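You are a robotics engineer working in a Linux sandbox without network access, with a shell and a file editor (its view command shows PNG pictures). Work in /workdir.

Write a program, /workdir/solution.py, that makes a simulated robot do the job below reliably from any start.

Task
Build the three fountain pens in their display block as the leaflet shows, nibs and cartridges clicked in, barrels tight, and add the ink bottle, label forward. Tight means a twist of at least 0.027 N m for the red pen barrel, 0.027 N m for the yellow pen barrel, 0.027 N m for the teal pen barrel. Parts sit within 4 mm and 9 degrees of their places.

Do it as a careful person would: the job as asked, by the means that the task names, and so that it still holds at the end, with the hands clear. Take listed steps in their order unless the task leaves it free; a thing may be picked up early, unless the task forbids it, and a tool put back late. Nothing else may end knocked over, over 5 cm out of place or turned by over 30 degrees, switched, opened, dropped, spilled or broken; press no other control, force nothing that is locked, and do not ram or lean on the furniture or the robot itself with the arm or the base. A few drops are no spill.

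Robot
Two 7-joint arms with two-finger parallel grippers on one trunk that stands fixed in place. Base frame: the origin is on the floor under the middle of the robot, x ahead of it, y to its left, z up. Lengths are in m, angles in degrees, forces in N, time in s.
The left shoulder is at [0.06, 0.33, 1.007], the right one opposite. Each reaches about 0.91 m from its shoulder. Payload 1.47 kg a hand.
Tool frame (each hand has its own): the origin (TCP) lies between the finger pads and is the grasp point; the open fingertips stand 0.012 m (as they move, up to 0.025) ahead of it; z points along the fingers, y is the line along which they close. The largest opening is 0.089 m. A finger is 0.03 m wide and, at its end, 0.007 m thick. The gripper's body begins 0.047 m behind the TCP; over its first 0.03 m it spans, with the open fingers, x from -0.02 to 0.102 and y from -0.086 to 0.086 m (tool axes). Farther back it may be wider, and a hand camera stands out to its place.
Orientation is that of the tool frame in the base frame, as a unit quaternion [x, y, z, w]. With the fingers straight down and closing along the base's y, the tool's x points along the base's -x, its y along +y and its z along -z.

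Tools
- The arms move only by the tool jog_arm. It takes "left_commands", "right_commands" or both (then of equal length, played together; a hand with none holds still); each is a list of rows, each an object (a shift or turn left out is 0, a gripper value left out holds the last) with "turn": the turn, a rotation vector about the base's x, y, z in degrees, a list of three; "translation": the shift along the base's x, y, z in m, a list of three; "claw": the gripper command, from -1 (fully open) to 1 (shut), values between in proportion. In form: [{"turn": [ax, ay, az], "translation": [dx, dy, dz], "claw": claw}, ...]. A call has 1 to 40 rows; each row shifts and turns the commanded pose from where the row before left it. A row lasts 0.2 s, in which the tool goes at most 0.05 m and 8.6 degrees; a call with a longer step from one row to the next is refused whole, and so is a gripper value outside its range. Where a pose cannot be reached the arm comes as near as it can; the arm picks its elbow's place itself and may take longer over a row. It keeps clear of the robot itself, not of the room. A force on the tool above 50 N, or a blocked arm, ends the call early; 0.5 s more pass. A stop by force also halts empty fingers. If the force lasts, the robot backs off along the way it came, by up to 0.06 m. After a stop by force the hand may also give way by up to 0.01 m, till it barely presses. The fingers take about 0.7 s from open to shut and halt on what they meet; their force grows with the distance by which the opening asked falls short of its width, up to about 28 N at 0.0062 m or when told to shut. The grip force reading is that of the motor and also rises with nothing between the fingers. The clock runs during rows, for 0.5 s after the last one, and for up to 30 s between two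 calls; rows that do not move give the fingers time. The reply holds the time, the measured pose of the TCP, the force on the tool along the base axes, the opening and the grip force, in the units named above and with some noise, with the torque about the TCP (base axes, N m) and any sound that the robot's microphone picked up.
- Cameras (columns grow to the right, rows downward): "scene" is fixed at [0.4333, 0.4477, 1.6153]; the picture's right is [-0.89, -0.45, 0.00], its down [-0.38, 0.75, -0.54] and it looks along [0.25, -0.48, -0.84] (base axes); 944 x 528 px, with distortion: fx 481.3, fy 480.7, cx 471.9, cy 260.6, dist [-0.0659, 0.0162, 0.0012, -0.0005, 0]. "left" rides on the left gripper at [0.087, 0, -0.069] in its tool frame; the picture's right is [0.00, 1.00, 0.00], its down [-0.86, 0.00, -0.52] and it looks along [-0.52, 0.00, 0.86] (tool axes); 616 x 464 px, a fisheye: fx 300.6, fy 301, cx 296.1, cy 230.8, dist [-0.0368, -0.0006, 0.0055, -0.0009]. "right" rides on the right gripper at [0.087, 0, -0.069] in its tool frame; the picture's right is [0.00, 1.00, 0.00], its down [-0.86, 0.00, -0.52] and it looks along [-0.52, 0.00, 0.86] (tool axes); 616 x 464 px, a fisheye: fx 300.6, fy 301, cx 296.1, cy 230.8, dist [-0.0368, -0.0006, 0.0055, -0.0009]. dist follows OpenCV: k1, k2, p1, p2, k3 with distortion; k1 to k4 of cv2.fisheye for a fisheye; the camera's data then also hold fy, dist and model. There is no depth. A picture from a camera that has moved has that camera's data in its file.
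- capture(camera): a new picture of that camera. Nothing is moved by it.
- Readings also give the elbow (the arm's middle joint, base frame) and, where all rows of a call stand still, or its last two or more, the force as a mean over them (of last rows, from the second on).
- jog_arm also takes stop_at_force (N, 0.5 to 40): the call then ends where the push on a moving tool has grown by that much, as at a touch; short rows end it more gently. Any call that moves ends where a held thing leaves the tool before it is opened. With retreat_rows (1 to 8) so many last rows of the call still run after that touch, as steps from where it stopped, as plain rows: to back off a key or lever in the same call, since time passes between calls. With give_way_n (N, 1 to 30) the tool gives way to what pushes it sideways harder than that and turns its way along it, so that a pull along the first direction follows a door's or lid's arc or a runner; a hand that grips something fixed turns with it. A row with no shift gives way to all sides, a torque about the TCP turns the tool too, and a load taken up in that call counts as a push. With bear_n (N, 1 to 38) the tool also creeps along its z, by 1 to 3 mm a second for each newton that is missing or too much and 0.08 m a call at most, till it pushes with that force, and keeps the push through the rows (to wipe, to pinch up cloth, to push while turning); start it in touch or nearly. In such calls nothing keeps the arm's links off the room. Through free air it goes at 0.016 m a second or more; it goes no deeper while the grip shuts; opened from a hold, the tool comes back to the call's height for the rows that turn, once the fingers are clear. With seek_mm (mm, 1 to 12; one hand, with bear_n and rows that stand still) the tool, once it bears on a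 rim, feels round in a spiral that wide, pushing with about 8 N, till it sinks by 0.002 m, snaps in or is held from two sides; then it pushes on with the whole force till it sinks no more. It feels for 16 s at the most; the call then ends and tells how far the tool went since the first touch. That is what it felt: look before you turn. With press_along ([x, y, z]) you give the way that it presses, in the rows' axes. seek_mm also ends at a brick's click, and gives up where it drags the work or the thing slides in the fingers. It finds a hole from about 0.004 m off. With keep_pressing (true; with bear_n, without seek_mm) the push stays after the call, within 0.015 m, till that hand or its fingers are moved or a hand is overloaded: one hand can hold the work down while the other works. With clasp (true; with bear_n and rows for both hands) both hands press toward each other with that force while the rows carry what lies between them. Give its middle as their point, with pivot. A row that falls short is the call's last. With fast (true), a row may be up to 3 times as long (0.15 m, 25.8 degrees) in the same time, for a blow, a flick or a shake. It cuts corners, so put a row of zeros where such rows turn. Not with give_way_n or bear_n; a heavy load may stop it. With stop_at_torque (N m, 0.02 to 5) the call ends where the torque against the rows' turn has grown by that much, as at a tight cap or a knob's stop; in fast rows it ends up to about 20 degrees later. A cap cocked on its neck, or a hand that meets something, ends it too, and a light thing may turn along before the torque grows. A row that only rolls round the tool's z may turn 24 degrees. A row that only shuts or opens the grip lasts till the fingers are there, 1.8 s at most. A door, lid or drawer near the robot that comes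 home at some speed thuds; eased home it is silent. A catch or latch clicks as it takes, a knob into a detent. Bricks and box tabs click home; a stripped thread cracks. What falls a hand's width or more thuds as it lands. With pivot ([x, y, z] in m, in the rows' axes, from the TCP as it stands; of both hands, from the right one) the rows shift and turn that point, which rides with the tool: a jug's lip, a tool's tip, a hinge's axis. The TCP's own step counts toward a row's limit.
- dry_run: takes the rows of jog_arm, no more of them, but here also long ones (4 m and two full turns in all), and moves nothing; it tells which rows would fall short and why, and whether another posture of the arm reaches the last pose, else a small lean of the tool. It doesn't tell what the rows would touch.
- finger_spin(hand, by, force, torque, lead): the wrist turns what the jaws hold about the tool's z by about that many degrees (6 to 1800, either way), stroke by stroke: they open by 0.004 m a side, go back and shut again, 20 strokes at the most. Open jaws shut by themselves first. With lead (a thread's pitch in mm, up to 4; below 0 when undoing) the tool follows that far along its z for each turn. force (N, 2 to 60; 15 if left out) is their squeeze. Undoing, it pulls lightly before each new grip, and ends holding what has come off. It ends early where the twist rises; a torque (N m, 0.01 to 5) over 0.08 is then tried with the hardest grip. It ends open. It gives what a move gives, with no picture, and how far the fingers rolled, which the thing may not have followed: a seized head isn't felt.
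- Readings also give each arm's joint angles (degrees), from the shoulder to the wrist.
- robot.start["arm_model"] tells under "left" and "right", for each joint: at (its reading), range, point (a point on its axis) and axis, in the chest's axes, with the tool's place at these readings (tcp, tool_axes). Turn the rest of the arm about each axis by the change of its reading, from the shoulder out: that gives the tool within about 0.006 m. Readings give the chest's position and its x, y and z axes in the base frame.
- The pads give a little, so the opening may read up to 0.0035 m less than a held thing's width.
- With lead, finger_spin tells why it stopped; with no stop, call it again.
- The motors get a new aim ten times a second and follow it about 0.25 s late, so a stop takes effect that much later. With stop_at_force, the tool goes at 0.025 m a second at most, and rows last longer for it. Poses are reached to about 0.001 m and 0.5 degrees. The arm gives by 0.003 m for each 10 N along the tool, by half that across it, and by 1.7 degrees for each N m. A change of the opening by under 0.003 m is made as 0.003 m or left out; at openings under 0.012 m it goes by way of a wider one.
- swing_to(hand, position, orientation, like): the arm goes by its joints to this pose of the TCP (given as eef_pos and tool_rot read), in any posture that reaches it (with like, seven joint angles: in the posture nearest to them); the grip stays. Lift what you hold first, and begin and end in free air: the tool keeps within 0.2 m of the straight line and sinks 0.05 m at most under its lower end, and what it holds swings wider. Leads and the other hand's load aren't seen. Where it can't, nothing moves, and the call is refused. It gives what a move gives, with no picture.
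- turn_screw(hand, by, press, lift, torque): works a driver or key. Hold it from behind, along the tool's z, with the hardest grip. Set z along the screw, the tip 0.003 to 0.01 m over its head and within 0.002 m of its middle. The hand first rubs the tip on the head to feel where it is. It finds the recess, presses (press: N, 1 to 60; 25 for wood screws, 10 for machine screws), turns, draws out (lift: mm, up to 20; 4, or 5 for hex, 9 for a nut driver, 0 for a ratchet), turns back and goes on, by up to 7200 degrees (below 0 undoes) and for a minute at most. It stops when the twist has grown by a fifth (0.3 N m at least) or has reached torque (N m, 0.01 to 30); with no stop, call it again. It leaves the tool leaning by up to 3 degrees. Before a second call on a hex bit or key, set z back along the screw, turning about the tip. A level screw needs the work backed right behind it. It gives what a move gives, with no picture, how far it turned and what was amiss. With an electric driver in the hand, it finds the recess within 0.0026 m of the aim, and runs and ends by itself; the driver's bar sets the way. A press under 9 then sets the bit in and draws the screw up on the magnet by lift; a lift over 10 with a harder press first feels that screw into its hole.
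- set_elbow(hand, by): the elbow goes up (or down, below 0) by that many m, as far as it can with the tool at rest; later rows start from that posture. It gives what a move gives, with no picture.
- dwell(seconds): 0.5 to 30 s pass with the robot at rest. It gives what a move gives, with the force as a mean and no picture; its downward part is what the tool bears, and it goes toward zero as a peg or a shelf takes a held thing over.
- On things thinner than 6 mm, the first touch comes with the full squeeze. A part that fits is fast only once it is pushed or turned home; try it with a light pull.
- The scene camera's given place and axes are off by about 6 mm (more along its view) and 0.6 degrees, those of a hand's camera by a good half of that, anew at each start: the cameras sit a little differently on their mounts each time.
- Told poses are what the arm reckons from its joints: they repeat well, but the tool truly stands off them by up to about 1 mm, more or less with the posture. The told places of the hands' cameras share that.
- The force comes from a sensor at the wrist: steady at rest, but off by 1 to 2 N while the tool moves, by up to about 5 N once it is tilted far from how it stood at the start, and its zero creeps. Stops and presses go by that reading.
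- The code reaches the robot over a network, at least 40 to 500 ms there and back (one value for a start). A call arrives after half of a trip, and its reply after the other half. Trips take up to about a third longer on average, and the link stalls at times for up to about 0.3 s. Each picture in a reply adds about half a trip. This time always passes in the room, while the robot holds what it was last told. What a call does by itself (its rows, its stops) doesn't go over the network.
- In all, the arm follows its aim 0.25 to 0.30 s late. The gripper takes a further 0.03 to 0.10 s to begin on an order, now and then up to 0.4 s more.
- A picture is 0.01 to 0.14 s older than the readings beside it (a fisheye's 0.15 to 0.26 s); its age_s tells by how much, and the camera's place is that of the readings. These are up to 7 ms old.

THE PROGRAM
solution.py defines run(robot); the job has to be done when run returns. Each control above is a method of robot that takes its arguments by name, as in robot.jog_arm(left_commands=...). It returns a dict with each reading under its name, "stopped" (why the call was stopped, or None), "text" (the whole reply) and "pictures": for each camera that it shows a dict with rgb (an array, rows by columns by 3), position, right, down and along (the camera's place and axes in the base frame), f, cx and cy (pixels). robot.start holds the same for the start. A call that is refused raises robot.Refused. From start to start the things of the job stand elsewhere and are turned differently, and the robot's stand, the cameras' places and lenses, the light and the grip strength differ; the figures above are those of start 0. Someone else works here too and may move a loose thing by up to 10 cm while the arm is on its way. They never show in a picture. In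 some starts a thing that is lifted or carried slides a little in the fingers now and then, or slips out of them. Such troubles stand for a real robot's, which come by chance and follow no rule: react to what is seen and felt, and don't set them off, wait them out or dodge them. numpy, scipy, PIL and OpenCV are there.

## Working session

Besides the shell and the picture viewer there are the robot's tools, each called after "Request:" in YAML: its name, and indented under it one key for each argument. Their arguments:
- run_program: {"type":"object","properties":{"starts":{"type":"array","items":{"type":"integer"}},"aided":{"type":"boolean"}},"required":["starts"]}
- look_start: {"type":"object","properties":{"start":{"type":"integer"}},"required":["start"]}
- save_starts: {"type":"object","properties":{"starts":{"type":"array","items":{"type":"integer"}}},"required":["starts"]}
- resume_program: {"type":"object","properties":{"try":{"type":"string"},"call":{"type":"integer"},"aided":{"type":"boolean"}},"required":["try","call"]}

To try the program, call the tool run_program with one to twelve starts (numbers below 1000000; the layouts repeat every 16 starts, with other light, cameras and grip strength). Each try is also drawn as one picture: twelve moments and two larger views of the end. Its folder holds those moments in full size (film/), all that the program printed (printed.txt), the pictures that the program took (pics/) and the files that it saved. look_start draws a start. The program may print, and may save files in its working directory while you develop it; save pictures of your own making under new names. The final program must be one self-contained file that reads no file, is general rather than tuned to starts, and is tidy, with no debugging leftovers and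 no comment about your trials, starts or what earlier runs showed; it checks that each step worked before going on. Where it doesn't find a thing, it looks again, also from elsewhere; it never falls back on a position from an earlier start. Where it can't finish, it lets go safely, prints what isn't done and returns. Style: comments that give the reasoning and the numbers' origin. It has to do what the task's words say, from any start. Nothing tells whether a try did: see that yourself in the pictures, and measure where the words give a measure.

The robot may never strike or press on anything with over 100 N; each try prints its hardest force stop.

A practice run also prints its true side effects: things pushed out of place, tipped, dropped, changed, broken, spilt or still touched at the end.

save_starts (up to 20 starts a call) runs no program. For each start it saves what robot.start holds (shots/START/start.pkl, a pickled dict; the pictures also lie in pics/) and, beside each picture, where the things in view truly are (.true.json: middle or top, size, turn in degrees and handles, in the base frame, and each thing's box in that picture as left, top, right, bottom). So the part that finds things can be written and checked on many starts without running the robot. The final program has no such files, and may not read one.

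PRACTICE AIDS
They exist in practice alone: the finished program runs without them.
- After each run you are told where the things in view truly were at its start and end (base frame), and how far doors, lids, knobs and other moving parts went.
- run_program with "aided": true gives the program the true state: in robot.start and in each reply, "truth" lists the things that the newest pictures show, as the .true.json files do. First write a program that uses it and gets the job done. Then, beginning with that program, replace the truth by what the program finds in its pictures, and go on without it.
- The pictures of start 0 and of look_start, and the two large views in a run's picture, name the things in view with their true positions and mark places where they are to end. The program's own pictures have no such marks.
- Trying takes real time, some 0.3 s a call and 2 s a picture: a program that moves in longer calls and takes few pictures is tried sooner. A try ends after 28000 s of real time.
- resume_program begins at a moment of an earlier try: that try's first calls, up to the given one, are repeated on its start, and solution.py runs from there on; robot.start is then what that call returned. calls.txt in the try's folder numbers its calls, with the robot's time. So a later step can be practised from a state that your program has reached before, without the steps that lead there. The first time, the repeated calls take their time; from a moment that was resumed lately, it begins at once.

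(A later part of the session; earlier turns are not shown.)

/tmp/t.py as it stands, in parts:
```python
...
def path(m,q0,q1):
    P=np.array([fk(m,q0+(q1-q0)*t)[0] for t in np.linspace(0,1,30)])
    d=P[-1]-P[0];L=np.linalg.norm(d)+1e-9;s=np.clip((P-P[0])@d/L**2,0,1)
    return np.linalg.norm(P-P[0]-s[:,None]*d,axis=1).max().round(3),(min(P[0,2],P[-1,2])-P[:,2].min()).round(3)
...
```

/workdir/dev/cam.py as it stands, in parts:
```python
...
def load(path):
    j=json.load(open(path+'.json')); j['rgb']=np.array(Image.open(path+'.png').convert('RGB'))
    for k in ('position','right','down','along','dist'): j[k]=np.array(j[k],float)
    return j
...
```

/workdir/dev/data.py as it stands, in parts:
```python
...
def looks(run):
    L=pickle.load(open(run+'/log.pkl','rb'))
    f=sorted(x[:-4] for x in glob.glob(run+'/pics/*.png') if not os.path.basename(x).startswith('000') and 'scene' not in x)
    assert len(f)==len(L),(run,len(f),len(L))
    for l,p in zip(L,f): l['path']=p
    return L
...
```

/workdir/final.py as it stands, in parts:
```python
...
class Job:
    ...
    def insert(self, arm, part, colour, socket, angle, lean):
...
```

```bash
cd /workdir; cat src/c_motion.py
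```

```text
# ---------------------------------------------------------------- moving

OPENING = 0.0888
# Points in the tool's axes. The hand always leans, so that it passes over the neighbouring
# parts, and pinches with the lower corner of its pads; all moves are moves of that corner.
CORNER = np.array([-0.015, 0, 0.0243])
CAMERA = np.array([0.087, 0, -0.069])
WRIST = np.array([-0.076, 0, -0.247])
# Joint angles with elbow up and wrist straight, far from every joint's limit.
EASY_POSTURE = [5, -9, 0, 125, 0, 44, 0]
PAUSE = [{}]  # a row of zeros: the arm lags its aim by a row and would cut corners without it


def stance(azimuth, lean):
    """The tool's orientation with the fingers pointing this far from straight down toward
    this azimuth, and closing level."""
    lean = np.radians(lean)
    x = np.cos(lean) * heading(azimuth) + np.sin(lean) * UP
    z = np.sin(lean) * heading(azimuth) - np.cos(lean) * UP
    return Rotation.from_matrix(np.array([x, np.cross(z, x), z]).T)


def claw(gap):
    """A row that opens or shuts the fingers to this gap."""
    return [{"claw": 1 - 2 * gap / OPENING}]


class Arm:
    """One arm, the aim that it was last given, and the correction of its camera's mount."""

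    def __init__(self, robot, hand):
        self.robot, self.hand = robot, hand
        self.side = 1 if hand == "left" else -1
        self.shoulder = np.array([0.06, 0.33 * self.side, 1.007])
        self.home = np.array([0.555, 0.3 * self.side, 0.995])
        self.mount = np.zeros(6)
        self.hold = 0.0  # how far the foot of what it holds hangs below the corner
        self.read(robot.start)
        self.aim_here()

    def read(self, reply):
        self.rotation = Rotation.from_quat(reply[f"{self.hand}_tool_rot"])
        self.point = reply[f"{self.hand}_eef_pos"] + self.rotation.apply(CORNER)
        self.force = np.array(reply[f"{self.hand}_contact_force"])
        torque = reply[f"{self.hand}_ft_torque"] - np.cross(self.rotation.apply(CORNER), self.force)
        self.twist = torque[2]  # about the upright through the corner
        self.gap, self.squeeze = reply[f"{self.hand}_finger_gap"], reply[f"{self.hand}_grasp_force"]
        self.joints = np.array(reply[f"{self.hand}_joint angles"])

    def aim_here(self):
        self.aim, self.aim_rotation, self.owed = self.point, self.rotation, np.zeros(3)

    @property
    def foot(self):
        return self.point[2] - self.hold

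    def bearing(self, point):
        return np.degrees(np.arctan2(point[1] - self.shoulder[1], point[0] - self.shoulder[0]))

    def reaches(self, point, azimuth, lean):
        """Up to 0.63 m from shoulder to wrist the elbow is still bent and the arm follows well."""
        wrist = point + stance(azimuth, lean).apply(WRIST - CORNER)
        return np.linalg.norm(wrist - self.shoulder) < 0.63

    def rows(self, point, rotation=None, step=0.04, turn_step=8):
        """Rows that take the corner straight from the last aim to this one."""
        start, first = self.aim, self.aim_rotation
        self.aim, self.aim_rotation = point, first if rotation is None else rotation
        turn = (self.aim_rotation * first.inv()).as_rotvec(degrees=True)
        count = 1 + int(max(np.linalg.norm(point - start) / step, np.linalg.norm(turn) / turn_step) - 1e-6)
        shares = np.linspace(0, 1, count + 1)[:, None]
        turned = Rotation.from_rotvec(shares * turn, degrees=True) * first
        rows = []
        for shift in np.diff(start + shares * (point - start) - turned.apply(CORNER), axis=0):
            # The robot rounds each shift to 0.1 mm; the remainder goes into the next row.
            rounded = (shift + self.owed).round(4)
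            self.owed = self.owed + shift - rounded
            rows.append({"translation": rounded.tolist(), "turn": (turn / count).tolist()})
        return rows

    def could_follow(self, *poses):
        """Whether the arm could go through these poses from the posture that it has."""
        twin = copy(self)
        rows = [row for pose in poses for row in twin.rows(*pose, step=0.05, turn_step=20)]
        return "fall short" not in self.robot.dry_run(**{f"{self.hand}_commands": rows})["text"]

    def play(self, rows, **stops):
        """Play rows, in calls of at most 40, until one of the calls is stopped."""
        for first in range(0, len(rows), 40):
            reply = self.robot.jog_arm(**{f"{self.hand}_commands": rows[first:first + 40]}, **stops)
            self.read(reply)
            if reply["stopped"]:
                break
        return reply

    def move(self, rows, exact=True):
        """Play rows through free air. Unless the pose is only one to look from, it must be reached."""
        stopped = self.play(rows)["stopped"]
        if not stopped and np.linalg.norm(self.point - self.aim) > 0.002:
            stopped = self.play(2 * PAUSE)["stopped"]  # it may only be late
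        if stopped or np.linalg.norm(self.point - self.aim) > 0.003:
            self.aim_here()
            if stopped or exact:
                raise Unfinished(stopped or f"the {self.hand} hand fell short")
        # Rows are relative, so the aim is eased toward the readings lest the two drift apart;
        # eased only, as a single pose is off by some 0.5 mm.
        self.aim = self.aim + 0.3 * (self.point - self.aim)
        astray = (self.rotation * self.aim_rotation.inv()).as_rotvec()
        self.aim_rotation = Rotation.from_rotvec(0.3 * astray) * self.aim_rotation

    def over(self, point, rotation, clear=0.0, exact=True):
        """Go up, across and down to a pose, crossing with the held part's foot at clear or higher."""
        z = max(self.aim[2], point[2], clear + self.hold)
        rows = self.rows(at(self.aim, z), step=0.03) + PAUSE if z > self.aim[2] + 0.003 else []
        rows += self.rows(at(point, z), rotation)
        self.move(rows + (PAUSE + self.rows(point, step=0.03) if z > point[2] + 0.001 else []), exact)

    def feel(self, foot, force=2.5):
        """Go down till the foot is at this height; tells whether it touched something first."""
        rows = self.rows(at(self.aim, foot + self.hold), step=0.004)
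        touched = bool(self.play(rows, stop_at_force=force)["stopped"])
        if touched:
            self.aim = at(self.aim, self.point[2] - 0.0005)
        return touched

    def release(self, gap):
        self.play(claw(gap))
        self.hold = 0.0

    def stand_off(self, target, azimuth, lean, height, clear):
        """Go where the camera has the target 11 degrees above its axis, clear of the fingers.
        The axis is tilted 31 degrees from the fingers, hence the 20."""
        eye = stance(azimuth, lean).apply(CAMERA - CORNER)
        ahead = (height + eye[2] - target[2]) * np.tan(np.radians(lean - 20))
        point = at(target - eye - ahead * heading(azimuth), height)
        self.over(point, stance(azimuth, lean), clear, exact=False)

    def look(self):
        picture = self.robot.capture(camera=self.hand)["pictures"][self.hand]
        return View(picture, self.gap, self.mount)

    def swing_home(self):
        rotation = stance(0, 20)
        with suppress(self.robot.Refused):  # then the arm goes on in the posture that it has
            self.read(self.robot.swing_to(hand=self.hand, like=EASY_POSTURE,
                                          position=(self.home - rotation.apply(CORNER)).tolist(),
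                                          orientation=rotation.as_quat().tolist()))
            self.aim_here()

    def go_home(self):
        """Draw back to the arm's own side, and untwist it if shoulder or wrist have wound up."""
        if np.linalg.norm(self.point - self.home) > 0.01:
            with suppress(Unfinished):
                self.over(self.home, stance(0, 20))
        if (abs(self.joints[[0, 2, 4]]) > [95, 95, 110]).any():
            self.swing_home()


def peck(arm, aim, rim, inside, goal, play, tries=80):
    """Lower the held part at aim toward the height goal; tells whether its foot got below inside.
    After a touch it is lifted over the rim and tried beside, since dragged along it would take
    the loose work with it. play is how far from the hole's middle the part still goes in."""
    offsets = np.mgrid[-4:4.1:0.2, -4:4.1:0.2, 0:1].reshape(3, -1).T / 1000
    misses = []
    for _ in range(tries):
        asked, touched = arm.aim, arm.feel(goal)
        if arm.gap < 0.004:
            raise Unfinished("it slipped from the fingers")
        if not touched or arm.foot < inside:
            return True
        if 0.001 < arm.foot - rim < 0.006:  # it met the rim early, so it has slid down in the fingers
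            arm.hold += arm.foot - rim - 0.0005
        # Each miss makes the hole less likely where the hand was and, less so, where it was sent.
        # Sight is mostly good to 1 mm, but a part that has tipped in the fingers adds up to 3 mm.
        misses += [(arm.point, 0.75), (at(asked, arm.point[2]), 0.25)]
        odds = (1 + (offsets ** 2).sum(1) / 0.002 ** 2) ** -2
        for point, weight in misses:
            if point[2] - arm.hold >= inside:
                odds *= 1 - weight * np.exp(-((offsets - at(point - aim, 0)) ** 2).sum(1) / (2 * play ** 2))
        lifted = max(arm.foot, rim) + 0.005 + arm.hold
        arm.move(arm.rows(at(arm.aim, lifted), step=0.01) + PAUSE
                 + arm.rows(at(aim + offsets[odds.argmax()], lifted)))
    return False


def seat_cap(arm, aim, azimuth, lean):
    """Lower a cap to its socket's floor; tells whether it got there. Its clip stops on the block's
    top (foot at 0.7635) unless it is within 6 degrees of the socket's notch, and in the notch it
    catches once more (at 0.758) unless the cap is within 0.5 mm of the middle."""
    for twist in (0, 9, -9, 18, -18):  # it may have turned in the fingers
        arm.move(arm.rows(arm.aim, stance(azimuth + twist, lean)))
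        if peck(arm, aim, Block.top, 0.762, 0.752, 0.0008, tries=10):
            return arm.foot < 0.756 or peck(arm, arm.point, Block.top, 0.756, 0.752, 0.0005, tries=40)
    return False


def click(arm, azimuth):
    """Push the held part down, some 5 N more each time; tells whether it snapped in. Pushed
    straight it takes 9 to 15 N; if it holds out, it is let go to right itself, and taken anew."""
    for most in (16, 21, 26, 26):
        start, snapped = arm.point, False
        for _ in range(9):
            # A leaning hand gives way forward under the load; that is taken back to push straight.
            astray = 0.7 * at(arm.point - start, 0) + 0.001 * heading(azimuth)
            reply = arm.play(arm.rows(arm.aim - astray - 0.006 * UP, step=0.003))
            snapped = "snap" in reply["text"]
            if snapped or reply["stopped"] or arm.force[2] > most:
                break
        arm.play(arm.rows(at(start, arm.point[2] + 0.0003), step=0.006))
        if snapped:
            return True
        arm.play(claw(0.02) + claw(0))
    return False


def screw_down(arm, axis, azimuth, half, lean):
    """Turn a barrel clockwise about its axis, by strokes of the whole hand from half to the one
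    side of this azimuth to half to the other; tells whether it got tight."""
    # The thread is three turns of 1.6 mm; 70 degrees more take up the play and wind up the pads.
    needed = int(np.ceil((3 * 360 + 70) / (2 * half)))
    asked, tight = BARREL.width - 0.0032, False
    for stroke in range(1, needed + 9):
        point = axis - min(0.005, 0.0016 * (stroke - 1) * 2 * half / 360) * UP
        arm.move(arm.rows(point, stance(azimuth + half, lean)))
        arm.play(claw(asked) + arm.rows(point - 0.0004 * UP, stance(azimuth - half, lean)) + 3 * PAUSE)
        if arm.gap < 0.0145:
            raise Unfinished("there is no barrel between the fingers")
        # Squeezing with 11 to 16 N, the pads slip at 0.07 to 0.13 N m: well above tight, and too
        # little to turn the block. Grippers differ, so the gap is led by the force (4.5 N a mm).
        asked += 0.7 * (arm.squeeze - np.clip(12 + stroke - needed, 11, 16)) / 4500
        # The sensor's zero creeps and is off while the hand moves, so the twist is what goes at
        # rest when the fingers open. That is good to 0.02 N m, hence 0.05 for the 0.027 asked.
        wound = arm.twist
        arm.play(claw(0.028) + 3 * PAUSE)
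        tight = stroke >= needed and wound - arm.twist > 0.05
        if tight:
            break
    # The pen has gone along till its clip is wedged in the notch, and turns back freely.
    arm.play(claw(asked) + 3 * PAUSE + arm.rows(arm.aim, stance(azimuth - half + 4, lean)) + PAUSE)
    arm.release(0.028)
    return tight
```

```bash
cd /workdir; cat src/d_job.py; cat dev/instrument.py; cat dev/ed.py
```

```text
# ---------------------------------------------------------------- the job

Part = namedtuple("Part", [
    "name", "rack",
    "row", "deck",  # how far back in the rack it stands, and the rack's height there
    "foot", "top",  # its own heights in the rack
    "coloured",  # from what height to what height, and at what radius, it shows its colour
    "pinch", "width",  # the height at which it is taken, and its width there
    "entry",  # the top of what it goes into or over
    "clear"])  # a height above all that stands on the table by then
CAP = Part("cap", SteppedRack, 0.03, 0.76, 0.744, 0.806, (0.775, 0.8, 0.008), 0.79, 0.0165, 0.772, 0.83)
NIB = Part("nib", SteppedRack, -0.033, 0.79, 0.764, 0.807, (0.792, 0.796, 0.007), 0.797, 0.0108, 0.812, 0.845)
CARTRIDGE = Part("cartridge", FlatRack, -0.03, 0.76, 0.745, 0.793, (0.765, 0.785, 0.0036), 0.773, 0.0072,
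                 0.829, 0.875)
BARREL = Part("barrel", FlatRack, 0.03, 0.76, 0.745, 0.825, (0.765, 0.82, 0.008), 0.793, 0.016, 0.86, 0.915)
PARTS = (CAP, NIB, CARTRIDGE, BARREL)
CLEAR = BARREL.clear
# Places (x, y toward the arm's own side, lean) from which a hand at its home's height sees,
# between them, all of the table that it can reach.
LOOKOUTS = [(0.555, 0.3, 20), (0.58, 0.12, 25), (0.58, 0.15, 10), (0.6, 0.15, 40), (0.6, 0.42, 25), (0.58, 0, 10)]


class Job:
    def __init__(self, robot):
        self.left, self.right = Arm(robot, "left"), Arm(robot, "right")
        self.poses = {}  # where each thing was last seen
        self.slots = {}  # (part, colour): its spot on the rack

    def take_arm(self, arm):
        """The arms take turns over the block; the other one waits at home."""
        (self.right if arm is self.left else self.left).go_home()
        return arm

    def arm_for(self, rack):
        return self.take_arm(self.left if rack is SteppedRack else self.right)

    def attempt(self, what, step, *arguments):
        """Try a step up to three times, each from a new look; tells whether it was done."""
        for _ in range(3):
            try:
                step(*arguments)
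                return True
            except (Unfinished, self.left.robot.Refused) as trouble:
                print(f"{what}: {trouble}")
                for arm in (self.left, self.right):
                    arm.aim_here()
                    arm.release(max(0.03, min(OPENING, arm.gap + 0.008)))
                    arm.go_home()
        return False

    def locate(self, view, thing):
        """Update the thing's pose from this view; tells whether it shows there."""
        results = [search(view, thing)]
        if thing in self.poses and thing is not Bottle:  # the block's pocket has the bottle's outline
            results.append(fit([view], thing, self.poses[thing], (0.006, 0.003, 0.0015)))
        pose, support = max(results, key=lambda result: result[1])
        if support >= thing.least_support:
            if thing is Bottle and thing in self.poses:  # square: keep to the same face
                pose[2] += 90 * round((self.poses[thing][2] - pose[2]) / 90)
            self.poses[thing] = pose
        return support >= thing.least_support

    def find(self, arm, thing):
        arm.go_home()
        for x, y, lean in LOOKOUTS:
            arm.over(np.array([x, y * arm.side, arm.home[2]]), stance(0, lean), exact=False)
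            if self.locate(arm.look(), thing):
                return
        raise Unfinished(f"the {thing.name} is not to be seen")

    def sight(self, arm, thing, spot, angle, lean, height, clear):
        """Look at a spot on a thing from close by, at this angle to its facing, until the thing
        is where the look before had it: someone may move it. Returns the last view."""
        for _ in range(6):
            before = placed(self.poses[thing], spot)
            arm.stand_off(before, self.poses[thing][2] + angle, lean, height, clear)
            view = arm.look()
            if not self.locate(view, thing):
                self.find(arm, thing)
            elif np.linalg.norm(placed(self.poses[thing], spot) - before) < 0.004:
                return view
        raise Unfinished(f"two looks at the {thing.name} do not agree")

    def survey(self, rack):
        """Find a rack and the block, calibrate the arm's camera, and tell the parts' colours."""
        arm = self.arm_for(rack)
        self.find(arm, rack)
        self.find(arm, Block)
        # The camera sits some millimetres off its told place. Only its true place makes views of
        # the block from different sides, heights and leans agree.
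        angle, views = arm.bearing(self.poses[Block]) - self.poses[Block][2], []
        for right, aside, lean, height in ((0, 0, 25, 0.93), (-0.05, -35, 35, 0.86), (0, 0, 45, 0.86),
                                           (0.05, 35, 35, 0.86)):
            spot = placed(self.poses[Block], (right, 0, Block.top))
            arm.stand_off(spot, self.poses[Block][2] + angle + aside, lean, height, 0.86)
            views.append(arm.look())
        self.poses[Block], support = fit(views, Block, self.poses[Block], calibrate=True)
        if support < 0.45:
            arm.mount[:] = 0
            raise Unfinished("the views of the block do not agree")
        self.read_colours(arm, rack)

    def read_colours(self, arm, rack):
        """Note which colour stands in which slot, looking at the rack's front row and over it."""
        for angle in (0, -20, 20):
            view = self.sight(arm, rack, (0, -0.03, rack.middle), angle, 40, 0.86, 0.86)
            slots = {}
            for part in (part for part in PARTS if part.rack is rack):
                spots = [(right, part.row, part.coloured[0]) for right in rack.slots]
                colours = name_colours(view, placed(self.poses[rack], spots), *part.coloured[1:])
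                slots.update({(part, colour): spot for colour, spot in zip(colours or (), spots)})
            if len(slots) == 6:
                self.slots.update(slots)
                return
        raise Unfinished("the parts' colours cannot be told apart")

    def plan_grip(self, arm, part, slot, socket):
        """The least lean within reach, and the hand's angles to the rack's and the block's facing.
        From 30 degrees on the gripper passes over the part that it holds. Caps and nibs are keyed
        and stand in the rack as they go into the block, so for them both angles are the same."""
        rack, block = self.poses[part.rack], self.poses[Block]
        source = at(placed(rack, slot), part.pinch)
        target = at(placed(block, socket), part.entry + part.pinch - part.foot)
        for lean in range(30, 61):
            for aside in sorted(range(-24, 25, 3), key=abs):
                place = arm.bearing(target) + aside - block[2]
                pick = place if part.rack is SteppedRack else arm.bearing(source) - rack[2]
                if (arm.reaches(source, rack[2] + pick, lean)
                        and all(arm.reaches(target + dz * UP, block[2] + place, lean) for dz in (0.008, -0.032))):
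                    return pick, place, lean
        raise Unfinished("out of reach")

    def pick(self, arm, point, rotation, top, foot, width):
        """Come down with open fingers around a thing, pinch it at this point and draw it out."""
        arm.over(at(point, top + 0.006), rotation)
        if arm.feel(point[2], force=4):
            raise Unfinished("the fingers met something on the way down")
        arm.play(claw(0))
        if abs(arm.gap - width) > 0.003:
            raise Unfinished("it was not between the fingers")
        arm.hold = arm.point[2] - foot

    def put_back(self, arm, part, slot, angle, lean):
        """Return a part that would not go in to its slot, which also stands it upright again."""
        arm.aim_here()
        with suppress(Unfinished):
            self.sight(arm, part.rack, slot, angle, lean, part.top + 0.02 + arm.hold, part.clear)
        pose = self.poses[part.rack]
        arm.over(at(placed(pose, slot), part.deck + 0.008 + arm.hold), stance(pose[2] + angle, lean), part.top + 0.02)
        if not peck(arm, placed(pose, slot), part.deck, part.deck - 0.006, part.foot, play=0.001):
            arm.feel(part.foot)  # then at least let go of it standing on the rack

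    def add_part(self, part, colour):
        arm = self.arm_for(part.rack)
        slot, socket = self.slots[part, colour], (Block.sockets[colour], 0, Block.top)
        pick, place, lean = self.plan_grip(arm, part, slot, socket)
        if arm.gap > 0.032:
            arm.release(0.03)  # narrow enough to pass between neighbours 0.06 m apart
        self.sight(arm, part.rack, slot, pick, lean, 0.85, part.clear)
        pose = self.poses[part.rack]
        self.pick(arm, at(placed(pose, slot), part.pinch), stance(pose[2] + pick, lean),
                  part.top, part.foot, part.width)
        try:
            arm.move(arm.rows(arm.aim + 0.03 * UP, step=0.012))
            self.insert(arm, part, colour, socket, place, lean)
        except Unfinished:
            if arm.hold and arm.gap > 0.004:
                self.put_back(arm, part, slot, pick, lean)
            raise
        arm.release(0.03)
        arm.move(arm.rows(at(arm.aim, part.clear), step=0.03))

    def insert(self, arm, part, colour, socket, angle, lean):
        hover = part.entry + 0.008 + arm.hold
        view = self.sight(arm, Block, socket, angle, lean, max(hover, 0.85), part.clear)
        if abs(arm.gap - part.width) > 0.003:
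            raise Unfinished("it slipped from the fingers")
        azimuth, aim = self.poses[Block][2] + angle, placed(self.poses[Block], socket)
        if part is BARREL:
            aim = aim - self.barrel_offset(arm, view, colour, azimuth)
        arm.over(at(aim, hover), stance(azimuth, lean))
        # The heights are the foot's: on the rim, between rim and seat, and on the seat.
        if part is CAP:
            done = seat_cap(arm, aim, azimuth, lean)
        elif part is NIB:
            done = peck(arm, aim, 0.812, 0.796, 0.788, play=0.001)
        elif part is CARTRIDGE:
            done = peck(arm, aim, 0.829, 0.8268, 0.8245, play=0.001)
        else:
            done = peck(arm, aim, 0.829, 0.826, 0.822, play=0.0005)
        if not done:
            raise Unfinished("it does not go in")
        if part in (NIB, CARTRIDGE) and not click(arm, azimuth):
            arm.release(0.03)  # drawn out again, it would bring the pen along
            raise Unfinished("it does not click")

    @staticmethod
    def barrel_offset(arm, view, colour, azimuth):
        """Where the held barrel's foot is from the corner; it has only 0.5 mm of play on the nib."""
        rim = Arc(arm.foot, 0.008, PEN_TINTS[colour], range(15, 166, 10))
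        whole = View(view.lens, arm.gap, arm.mount, masked=False)
        foot, support = fit([whole], rim, at(arm.point, azimuth), (0.004, 0.002, 0.0015))
        # With much lean the barrel's top hides its foot from the camera.
        return at(foot - arm.point, 0) if support > 0.5 else np.zeros(3)

    def tighten(self, colour):
        """Screw a barrel down with the nearer arm, which can swing the wider strokes."""
        socket = (Block.sockets[colour], 0, 0.866)  # 0.037 m under the loose barrel's top
        axis = placed(self.poses[Block], socket)
        arm = self.take_arm(min(self.left, self.right, key=lambda a: np.linalg.norm(axis - a.shoulder)))
        azimuth = arm.bearing(axis)
        lean, half = next(((lean, half) for lean in (45, 52, 60) for half in range(48, 23, -4)
                           if arm.reaches(axis, azimuth + half, lean)), (60, 20))
        arm.release(0.028)
        self.sight(arm, Block, (*socket[:2], Block.top), azimuth - self.poses[Block][2], 35, 0.92, CLEAR)
        axis = placed(self.poses[Block], socket)
        arm.over(at(axis, CLEAR), stance(azimuth, lean))
        if arm.feel(axis[2], force=4):
            raise Unfinished("the fingers met something on the way down")
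        tight = screw_down(arm, axis, azimuth, half, lean)
        arm.move(arm.rows(at(axis, arm.aim[2]), stance(azimuth, lean)) + arm.rows(at(axis, CLEAR), step=0.03))
        if not tight:
            raise Unfinished("it does not get tight")

    def face_label(self, arm):
        """Find the bottle and turn its pose to the labelled face, of those that the hand can reach."""
        self.find(arm, Bottle)
        bearing, found = arm.bearing(self.poses[Bottle]), self.poses[Bottle][2]
        for facing in sorted(found + np.array([-90, 0, 90]), key=lambda a: abs(a - bearing))[:2]:
            self.poses[Bottle][2] = facing
            view = self.sight(arm, Bottle, (0, 0, Bottle.middle), 0, 35, 0.86, CLEAR)
            if shows_label(view, self.poses[Bottle], TABLE):
                return
        raise Unfinished("its label is on no side that the hand can reach")

    def add_bottle(self):
        arm, lean = self.take_arm(self.right), 35
        arm.release(0.06)
        self.face_label(arm)
        # Pinched 8 mm short of its middle, which keeps the gripper's links short of the teal pen.
        pose, short = self.poses[Bottle], 0.008
        stood = placed(pose, (0, -short, 0.766))
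        self.pick(arm, stood, stance(pose[2], lean), 0.804, TABLE, 0.0347)
        try:
            # Glass is carried only just above the block. But so near the body the wrist may have
            # wound up and not get there; at home it unwinds.
            low, block = Block.top + 0.013, self.poses[Block]
            way = [placed(block, (Block.pocket, back, z + arm.hold))
                   for back, z in ((-0.08, low), (0, low), (0, Block.floor))]
            if not arm.could_follow((at(stood, way[0][2]), None), *((point, stance(block[2], lean)) for point in way)):
                print('via home')
                arm.go_home()
            self.sight(arm, Block, (Block.pocket, 0, Block.top), 0, lean, low + arm.hold, low)
            if arm.gap < 0.03:
                raise Unfinished("it slipped from the fingers")
            aim = placed(self.poses[Block], (Block.pocket, -short, Block.top + 0.006 + arm.hold))
            arm.over(aim, stance(self.poses[Block][2], lean))
            if not peck(arm, aim, Block.top, 0.758, Block.floor, play=0.0008):
                raise Unfinished("it does not go into its pocket")
        except Unfinished:
            if arm.gap > 0.004:
                arm.aim_here()
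                arm.over(stood + 0.01 * UP, stance(pose[2], lean), CLEAR)
                arm.feel(TABLE)
            raise
        arm.release(0.043)  # no wider: the teal pen stands 0.055 m from the bottle's middle
        arm.move(arm.rows(at(arm.aim, 0.82), step=0.02))

    def inspect(self):
        """A last look: the pens stand in the leaflet's order, and the bottle's label is in front."""
        view = self.sight(self.right, Block, (0, 0, Block.top), 0, 50, 0.92, CLEAR)
        pose = self.poses[Block]
        feet = placed(pose, [(right, 0, 0.83) for right in Block.sockets.values()])
        if name_colours(view, feet, 0.89, 0.008) != tuple(Block.sockets):
            raise Unfinished("the three barrels do not show in their places")
        if not shows_label(view, at(placed(pose, (Block.pocket, 0, 0)), pose[2]), Block.floor):
            raise Unfinished("the bottle's label does not show in its place")


def run(robot):
    job, undone = Job(robot), []
    for arm in (job.left, job.right):
        arm.swing_home()
    surveyed = {rack: job.attempt(rack.name, job.survey, rack) for rack in (SteppedRack, FlatRack)}
    pens = list(Block.sockets)  # those that are right so far; nothing is built on a failed step
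    for part in PARTS:
        # Each arm begins at the far socket, so that it never works across a part that it has set.
        for colour in list(Block.sockets)[::-1 if part.rack is SteppedRack else 1]:
            what = f"{colour} {part.name}"
            if not (colour in pens and surveyed[part.rack] and job.attempt(what, job.add_part, part, colour)
                    and (part is not BARREL or job.attempt(what, job.tighten, colour))):
                pens = [pen for pen in pens if pen != colour]
                undone.append(what)
    if not (Block in job.poses and job.attempt(Bottle.name, job.add_bottle)):
        undone.append(Bottle.name)
    if not undone and not job.attempt("last look", job.inspect):
        undone.append("the last look did not confirm the work")
    for arm in (job.left, job.right):
        arm.go_home()
    print("Not done: " + ", ".join(undone) if undone else "Done.")


# ================= development logging only
import pickle, sys, traceback
np.set_printoptions(precision=4,suppress=True,linewidth=200)
LOG=[];TR={};NOTES=[];STEP=['']
def note(*a): s=' '.join(map(str,a));NOTES.append(s);print('NOTE',s)
def _learn(r):
    for x in r.get('truth',[]):
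        n=x['name'] if x['name']!='pen parts rack' else 'rackL' if x['size'][2]>0.04 else 'rackR'
        TR[n]=x
class Spy:
    def __init__(s,rb): s.rb=rb;s.start=rb.start;s.Refused=rb.Refused;_learn(rb.start)
    def __getattr__(s,n):
        def f(**k):
            try: r=getattr(s.rb,n)(**k)
            except s.rb.Refused as e: note('REFUSED',n,e);raise
            _learn(r);s.last=r
            return r
        return f
def _caller():
    return '/'.join(f.name for f in traceback.extract_stack()[:-2] if f.name not in('run','_run','_run_code','_run_module_as_main','_attempt','over','move','attempt','<module>','w','play','_play','<dictcomp>'))[-40:]
_p=Arm.play
def _play(s,rows,**k):
    r=_p(s,rows,**k);h=s.hand
    extra=[l[:200] for l in r['text'].split('\n') if not l.startswith(('left_','right_','clock','chest','left joints','right joints','stops so far')) and 'changed by as much' not in l]
    print(_caller(),h[0],r['clock'],'p',s.point,'foot %.4f'%s.foot,'e',((s.point-s.aim)*1000).round(1),'F',r[h+'_contact_force'],'M',r[h+'_ft_torque'],'g',s.gap,r[h+'_grasp_force'],'q',s.joints.round().astype(int),'STOP' if r['stopped'] else '',extra or '')
    return r
Arm.play=_play
_l=Arm.look
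def _look(s):
    v=_l(s);LOG.append(dict(label=_caller(),step=STEP[0],hand=s.hand,p=s.point,R=s.rotation.as_quat(),gap=s.gap,hold=s.hold,mount=s.mount.copy(),truth=dict(TR)));return v
Arm.look=_look
_loc=Job.locate
NAMES={Block:'pen display block',SteppedRack:'rackL',FlatRack:'rackR',Bottle:'square ink bottle'}
def _locate(s,view,thing):
    ok=_loc(s,view,thing);t=TR.get(NAMES[thing]);p=s.poses.get(thing)
    LOG[-1].update(thing=thing.__name__,pose=None if p is None else p.copy(),ok=ok)
    print('  LOC',len(LOG)-1,thing.__name__,ok,p,'err',((p-[*t['centre'][:2],t['yaw']+90])*[1000,1000,1]).round(1) if t and p is not None else '')
    return ok
Job.locate=_locate
def _wrap(name,show):
    f=globals()[name]
    def w(*a,**k):
        r=f(*a,**k);show(a,k,r);return r
    globals()[name]=w
_wrap('fit',lambda a,k,r:print('  FIT',getattr(a[1],'__name__','arc'),r[0],round(r[1],2),a[0][0].mount*1000) if k or isinstance(a[1],Arc) else None)
_wrap('search',lambda a,k,r:print('  SEARCH',a[1].__name__,r[0],round(r[1],2)))
_wrap('name_colours',lambda a,k,r:print('  COL',r))
_wrap('shows_label',lambda a,k,r:print('  LABEL',r))
_at=Job.attempt
def _attempt(s,what,step,*a):
    STEP[0]=what+' '+step.__name__;print('=====',STEP[0]);ok=_at(s,what,step,*a)
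    if not ok: note('FAILED',what)
    return ok
Job.attempt=_attempt
_ui=Unfinished.__init__
def _u(s,*a): note('UNFINISHED',STEP[0],*a);Exception.__init__(s,*a)
Unfinished.__init__=_u
_run=run
def run(robot):
    out=sys.stdout;sys.stdout=open('log.txt','w')
    try: _run(Spy(robot))
    except Exception: note('EXC',traceback.format_exc())
    sys.stdout.close();sys.stdout=out
    pickle.dump(LOG,open('log.pkl','wb'))
    print('\n'.join(n[:300] for n in NOTES[:14]),open('log.txt').read().split('\n')[-2][:100])
def sub(f,a,b):
    s=open(f).read();assert s.count(a)==1,(f,a,s.count(a));open(f,'w').write(s.replace(a,b))
def between(f,a,b,new):
    s=open(f).read();i=s.index(a);j=s.index(b,i) if b else len(s);open(f,'w').write(s[:i]+new+s[j:])
A,B,C,D=('/workdir/src/%s.py'%n for n in('a_head','b_vision','c_motion','d_job'));I='/workdir/dev/instrument.py'
```

```bash
cd /workdir; ls runs | tail -40; ls runs/038_start0 | head; ls runs/038_start0/pics | wc -l; ls shots; cat dev/x1.py; cat dev/data.py; cat dev/mont.py; python3 -c "
import json;d=json.load(open('shots/0/pics/000_scene.true.json'))
for x in (d if isinstance(d,list) else d['things']): print(x)
" | cut -c1-420
```

```text
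024_start38
025_start32
025_start37
025_start38
025_start42
026_start42
027_start42
028_start38
029_start42
030_start42
031_start42
032_start49
032_start51
032_start52
032_start54
032_start55
032_start56
032_start57
032_start58
032_start59
032_start60
032_start61
032_start63
033_start56
034_start55
035_start55
036_start56
037_start49
037_start55
037_start56
037_start64
037_start65
037_start66
037_start67
037_start68
037_start69
037_start70
038_start0
039_start67
039_start70
calls.txt
film
film.png
log.pkl
log.txt
pics
printed.txt
solution.py
92
0
1
10
11
12
13
14
15
2
3
4
5
6
7
8
9


def _run(robot):
    rng=np.random.default_rng(1)
    job=Job(robot)
    for arm in (job.left, job.right): arm.swing_home()
    job.attempt('s', job.survey, SteppedRack);arm=job.left;part=CAP
    out=[]
    for c in ('teal','yellow','red'):
        slot=job.slots[part,c];socket=(Block.sockets[c],0,Block.top)
        pick,place,lean=job.plan_grip(arm,part,slot,socket);arm.release(0.03)
        job.sight(arm,part.rack,slot,pick,lean,0.85,part.clear);pose=job.poses[part.rack]
        job.pick(arm,at(placed(pose,slot),part.pinch),stance(pose[2]+pick,lean),part.top,part.foot,part.width)
        for k in range(9):
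            arm.move(arm.rows(arm.aim + 0.035 * UP, step=0.012))
            if k==0:
                job.sight(arm,Block,socket,place,lean,0.85,part.clear);az=job.poses[Block][2]+place;aim=placed(job.poses[Block],socket)
            arm.over(at(aim+rng.normal(0,0.0005,3),0.78+arm.hold),stance(az+rng.normal(0,2),lean))
            arm.feel(0.752);f=arm.foot;F=arm.force.copy();p=arm.point.copy()
            arm.play(claw(0.022));arm.look();t=TR[c+' pen cap'];s='%s %.4f F%s -> %.3f t%d'%(c[0],f,F,t['foot_top_z'][0],t['tilt'])
            if t['tilt']>20: out.append(s);break
            if t['foot_top_z'][0]>0.752:
                arm.hold=0;arm.move(arm.rows(at(p,0.84)));arm.play(claw(0.006));arm.feel(0.805,3);z=arm.point[2];arm.move(arm.rows(at(p,0.84)));arm.look();t=TR[c+' pen cap']
                s+=' press %.4f -> %.3f t%d'%(z,t['foot_top_z'][0],t['tilt']);arm.play(claw(0.03))
            out.append(s)
            arm.hold=0;aim=p if t['foot_top_z'][0]<0.752 and f<0.76 else aim
            arm.move(arm.rows(at(aim,t['foot_top_z'][0]+0.046),stance(az,lean)));arm.play(claw(0));arm.hold=0.046
        else:
            arm.move(arm.rows(arm.aim + 0.05 * UP));arm.over(np.array([0.56,0.0+0.04*len(out)/9,0.79]),stance(0,30),0.83)
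        arm.release(0.03);arm.move(arm.rows(at(arm.aim,0.85)))
    open('t.txt','w').write('\n'.join(out))
import numpy as np, pickle, glob, os, sys
sys.path.insert(0,'/workdir/dev')
import cam
def looks(run):
    L=pickle.load(open(run+'/log.pkl','rb'))
    f=sorted(x[:-4] for x in glob.glob(run+'/pics/*.png') if not os.path.basename(x).startswith('000') and 'scene' not in x)
    assert len(f)==len(L),(run,len(f),len(L))
    for l,p in zip(L,f): l['path']=p
    return L
RUNS=sorted(glob.glob('/workdir/runs/022_*')+glob.glob('/workdir/runs/023_*'))
def find(run,label,k=0): return [l for l in looks(run) if l['label']==label][k]
import sys
from PIL import Image, ImageDraw
def mont(files,out,cols=2,scale=1.0,crop=None):
    ims=[Image.open(f).convert('RGB') for f in files]
    if crop: ims=[i.crop(crop) for i in ims]
    ims=[i.resize((int(i.width*scale),int(i.height*scale)),Image.LANCZOS) for i in ims]
    w=max(i.width for i in ims);h=max(i.height for i in ims)
    M=Image.new('RGB',(w*cols,h*((len(ims)+cols-1)//cols)))
    for k,i in enumerate(ims):
        ImageDraw.Draw(i).text((3,3),files[k].split('/')[-1],fill=(255,255,0))
        M.paste(i,((k%cols)*w,(k//cols)*h))
    M.save(out)
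if __name__=='__main__':
    out=sys.argv[1];cols=int(sys.argv[2]);scale=float(sys.argv[3]);crop=None if sys.argv[4]=='-' else tuple(map(int,sys.argv[4].split(',')))
    mont(sys.argv[5:],out,cols,scale,crop)
{'name': 'pen display block', 'centre': [0.775, 0.008, 0.756], 'size': [0.25, 0.08, 0.032], 'yaw': -94.0, 'tilt': 0, 'foot_top_z': [0.74, 0.772], 'box': [368, 211, 467, 320]}
{'name': 'red pen cap', 'centre': [0.712, 0.273, 0.775], 'size': [0.017, 0.02, 0.062], 'yaw': -105.0, 'tilt': 0, 'foot_top_z': [0.744, 0.806], 'box': [367, 369, 382, 387]}
{'name': 'yellow pen cap', 'centre': [0.697, 0.215, 0.775], 'size': [0.017, 0.02, 0.062], 'yaw': -105.0, 'tilt': 0, 'foot_top_z': [0.744, 0.806], 'box': [392, 346, 405, 364]}
{'name': 'teal pen cap', 'centre': [0.727, 0.331, 0.775], 'size': [0.017, 0.02, 0.062], 'yaw': -105.0, 'tilt': 0, 'foot_top_z': [0.744, 0.806], 'box': [341, 394, 357, 412]}
{'name': 'square ink bottle', 'centre': [0.578, -0.17, 0.77], 'size': [0.035, 0.035, 0.061], 'yaw': -58.0, 'tilt': 0, 'foot_top_z': [0.74, 0.801], 'box': [529, 220, 548, 247]}
{'name': 'red nib unit', 'centre': [0.637, 0.231, 0.785], 'size': [0.016, 0.016, 0.043], 'yaw': -105.0, 'tilt': 0, 'foot_top_z': [0.764, 0.807], 'box': [418, 369, 427, 381]}
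{'name': 'red ink cartridge', 'centre': [0.705, -0.338, 0.769], 'size': [0.007, 0.007, 0.048], 'yaw': -84.0, 'tilt': 0, 'foot_top_z': [0.745, 0.793], 'box': [515, 156, 519, 168]}
{'name': 'red pen barrel', 'centre': [0.758, -0.272, 0.785], 'size': [0.016, 0.016, 0.08], 'yaw': -84.0, 'tilt': 0, 'foot_top_z': [0.745, 0.825], 'box': [481, 156, 489, 180]}
{'name': 'yellow nib unit', 'centre': [0.668, 0.347, 0.785], 'size': [0.016, 0.016, 0.043], 'yaw': -105.0, 'tilt': 0, 'foot_top_z': [0.764, 0.807], 'box': [367, 421, 378, 432]}
{'name': 'yellow ink cartridge', 'centre': [0.699, -0.278, 0.769], 'size': [0.007, 0.007, 0.048], 'yaw': -84.0, 'tilt': 0, 'foot_top_z': [0.745, 0.793], 'box': [508, 173, 511, 185]}
{'name': 'yellow pen barrel', 'centre': [0.765, -0.331, 0.785], 'size': [0.016, 0.016, 0.08], 'yaw': -84.0, 'tilt': 0, 'foot_top_z': [0.745, 0.825], 'box': [490, 139, 497, 162]}
{'name': 'teal nib unit', 'centre': [0.652, 0.289, 0.785], 'size': [0.016, 0.016, 0.043], 'yaw': -105.0, 'tilt': 0, 'foot_top_z': [0.764, 0.807], 'box': [393, 394, 402, 405]}
{'name': 'teal ink cartridge', 'centre': [0.692, -0.219, 0.769], 'size': [0.007, 0.007, 0.048], 'yaw': -84.0, 'tilt': 0, 'foot_top_z': [0.745, 0.793], 'box': [499, 192, 503, 203]}
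{'name': 'teal pen barrel', 'centre': [0.752, -0.212, 0.785], 'size': [0.016, 0.016, 0.08], 'yaw': -84.0, 'tilt': 0, 'foot_top_z': [0.745, 0.825], 'box': [473, 174, 480, 198]}
{'name': 'pen parts rack', 'centre': [0.684, 0.281, 0.765], 'size': [0.18, 0.11, 0.05], 'yaw': -105.0, 'tilt': 0, 'foot_top_z': [0.74, 0.79], 'box': [329, 340, 444, 455]}
{'name': 'pen parts rack', 'centre': [0.729, -0.275, 0.75], 'size': [0.18, 0.11, 0.02], 'yaw': -84.0, 'tilt': 0, 'foot_top_z': [0.74, 0.76], 'box': [462, 149, 530, 220]}
```

View /workdir/start0/pics/000_scene.png

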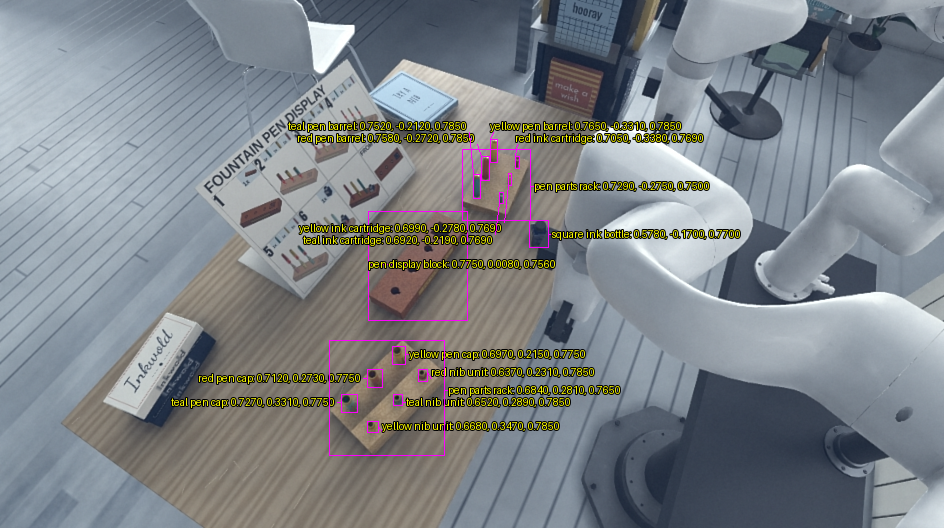

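```bash
cd /workdir; python3 -c "
import json
for s in range(16):
    d=json.load(open('shots/%d/pics/000_scene.true.json'%s));d=d if isinstance(d,list) else d['things']
    print(s,' | '.join('%s %.2f %.2f %d'%(x['name'][:9],*x['centre'][:2],x['yaw']+90) for x in d if 'rack' in x['name'] or 'block' in x['name'] or 'bottle' in x['name']), [ (x['name'][:1],x['yaw']) for x in d if 'nib' in x['name']])
"; python3 - <<E
import sys;sys.path.insert(0,'dev')
from data import looks
L=looks('runs/038_start0')
for l in L[-35:]: print(l['path'][-14:],l['label'],l['hand'],l['p'].round(2))
for n,t in L[-1]['truth'].items(): print(n,t['centre'],t['yaw'],t['tilt'],t['foot_top_z'])
E
cat runs/037_start67/printed.txt
```

```text
0 pen displ 0.78 0.01 -4 | square in 0.58 -0.17 32 | pen parts 0.68 0.28 -15 | pen parts 0.73 -0.28 6 [('r', -105.0), ('y', -105.0), ('t', -105.0)]
1 pen displ 0.79 -0.01 12 | square in 0.61 -0.10 18 | pen parts 0.70 -0.25 5 [('r', -103.0), ('y', -103.0), ('t', -103.0)]
2 pen displ 0.69 -0.00 21 | square in 0.58 -0.23 43 [('r', -98.0), ('y', -98.0), ('t', -98.0)]
3 pen displ 0.74 0.00 27 | square in 0.56 -0.12 1 [('r', -57.0), ('y', -57.0), ('t', -57.0)]
4 pen displ 0.70 0.02 -6 | square in 0.57 -0.19 35 [('r', -93.0), ('y', -93.0), ('t', -93.0)]
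5 pen displ 0.79 0.00 -12 | square in 0.57 -0.24 41 | pen parts 0.61 0.19 19 [('r', -71.0), ('y', -71.0), ('t', -71.0)]
6 pen displ 0.77 -0.02 -23 | square in 0.57 -0.24 10 | pen parts 0.74 -0.28 22 [('r', -91.0), ('y', -91.0), ('t', -91.0)]
7 pen displ 0.78 -0.01 -12 | square in 0.60 -0.12 -6 [('r', -90.0), ('y', -90.0), ('t', -90.0)]
8 pen displ 0.70 -0.01 24 | square in 0.56 -0.08 45 [('r', -63.0), ('y', -63.0), ('t', -63.0)]
9 pen displ 0.72 0.00 12 | square in 0.56 -0.16 52 | pen parts 0.70 -0.26 2 [('r', -104.0), ('y', -104.0), ('t', -104.0)]
10 pen displ 0.70 -0.01 -7 | square in 0.55 -0.20 13 [('r', -87.0), ('y', -87.0), ('t', -87.0)]
11 pen displ 0.75 -0.02 -3 | square in 0.57 -0.23 4 [('r', -74.0), ('y', -74.0), ('t', -74.0)]
12 pen displ 0.70 -0.01 26 | square in 0.57 -0.20 26 | pen parts 0.71 -0.29 -13 | pen parts 0.74 0.28 1 [('r', -89.0), ('y', -89.0), ('t', -89.0)]
13 pen displ 0.71 -0.01 5 | square in 0.59 -0.10 12 | pen parts 0.68 0.28 29 [('r', -61.0), ('y', -61.0), ('t', -61.0)]
14 pen displ 0.77 0.02 -23 | square in 0.55 -0.06 10 | pen parts 0.74 -0.24 -19 [('r', -100.0), ('y', -100.0), ('t', -100.0)]
15 pen displ 0.76 -0.01 25 | square in 0.59 -0.26 20 | pen parts 0.59 0.20 -4 | pen parts 0.72 -0.26 -20 [('r', -94.0), ('y', -94.0), ('t', -94.0)]
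pics/024_right survey/find right [ 0.55 -0.3   1.  ]
pics/027_right survey/find right [ 0.56 -0.3   1.  ]
pics/029_right survey right [ 0.71 -0.02  0.93]
pics/032_right survey right [0.7  0.08 0.86]
pics/034_right survey right [ 0.68 -0.03  0.86]
pics/037_right survey right [ 0.73 -0.12  0.86]
pics/039_right survey/read_colours/sight right [ 0.6  -0.29  0.86]
/pics/046_left sight left [0.65 0.32 0.85]
/pics/057_left sight left [0.63 0.26 0.85]
/pics/068_left sight left [0.67 0.38 0.85]
/pics/079_left sight left [0.58 0.28 0.85]
/pics/090_left sight left [0.61 0.39 0.85]
/pics/100_left sight left [0.59 0.34 0.85]
pics/114_right sight right [ 0.63 -0.34  0.85]
pics/125_right sight right [ 0.62 -0.28  0.85]
pics/135_right sight right [ 0.61 -0.23  0.85]
pics/145_right sight right [ 0.68 -0.27  0.85]
pics/156_right sight right [ 0.68 -0.33  0.85]
pics/166_right sight right [ 0.67 -0.22  0.85]
/pics/176_left  left [0.55 0.3  0.99]
/pics/178_left  left [0.58 0.12 1.  ]
/pics/181_left  left [0.58 0.15 0.99]
/pics/183_left  left [0.6  0.15 1.  ]
/pics/185_left  left [0.6  0.42 0.99]
/pics/187_left  left [0.58 0.   1.  ]
/pics/189_left  left [0.56 0.06 0.83]
/pics/192_left  left [0.56 0.45 0.83]
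pics/195_right  right [ 0.56 -0.3   0.99]
pics/197_right  right [ 0.58 -0.12  0.99]
pics/199_right  right [ 0.58 -0.15  0.99]
pics/201_right  right [ 0.6  -0.15  1.  ]
pics/203_right  right [ 0.6  -0.42  1.  ]
pics/206_right  right [0.58 0.   1.  ]
pics/208_right  right [ 0.56 -0.06  0.83]
pics/210_right  right [ 0.56 -0.45  0.83]
pen display block [0.775, 0.008, 0.756] -94.0 0 [0.74, 0.772]
red pen cap [0.706, 0.137, 0.748] 110.0 90 [0.735, 0.76]
yellow pen cap [0.694, 0.066, 0.748] 112.0 90 [0.735, 0.76]
teal pen cap [0.654, 0.018, 0.748] 44.0 90 [0.735, 0.76]
square ink bottle [0.578, -0.17, 0.77] -58.0 0 [0.74, 0.801]
red nib unit [0.603, 0.158, 0.747] 47.0 84 [0.734, 0.759]
red ink cartridge [0.67, -0.049, 0.764] -30.0 0 [0.74, 0.788]
red pen barrel [0.597, -0.07, 0.78] -67.0 0 [0.74, 0.82]
yellow nib unit [0.529, -0.043, 0.747] -45.0 84 [0.734, 0.759]
yellow ink cartridge [0.659, -0.12, 0.764] -68.0 0 [0.74, 0.788]
yellow pen barrel [0.6, -0.439, 0.78] -88.0 0 [0.74, 0.82]
teal nib unit [0.592, 0.397, 0.747] 45.0 84 [0.734, 0.759]
teal ink cartridge [0.571, -0.36, 0.764] -122.0 0 [0.74, 0.788]
teal pen barrel [0.711, -0.499, 0.748] 168.0 90 [0.738, 0.758]
rackL [0.687, 0.286, 0.765] -104.0 0 [0.74, 0.79]
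rackR [0.727, -0.27, 0.75] -84.0 0 [0.74, 0.76]
leaflet [1.033, -0.025, 0.873] -93.0 0 [0.74, 1.005]
pack of birthday cards [0.7, -0.737, 0.95] 180.0 0 [0.855, 1.045]
UNFINISHED yellow cap add_part stopped in row 3 (left hand): the held thing left the tool; the commanded pose is now the measured one
UNFINISHED yellow cap add_part it was not between the fingers
UNFINISHED yellow cap add_part it was not between the fingers
FAILED yellow cap Not done: yellow cap, yellow nib, yellow cartridge, yellow barrel
```

```bash
cd /workdir; python3 dev/mont.py /tmp/m.png 3 0.85 - $(ls runs/038_start0/pics/*.png | tail -9)
```

```text
(no output)
```

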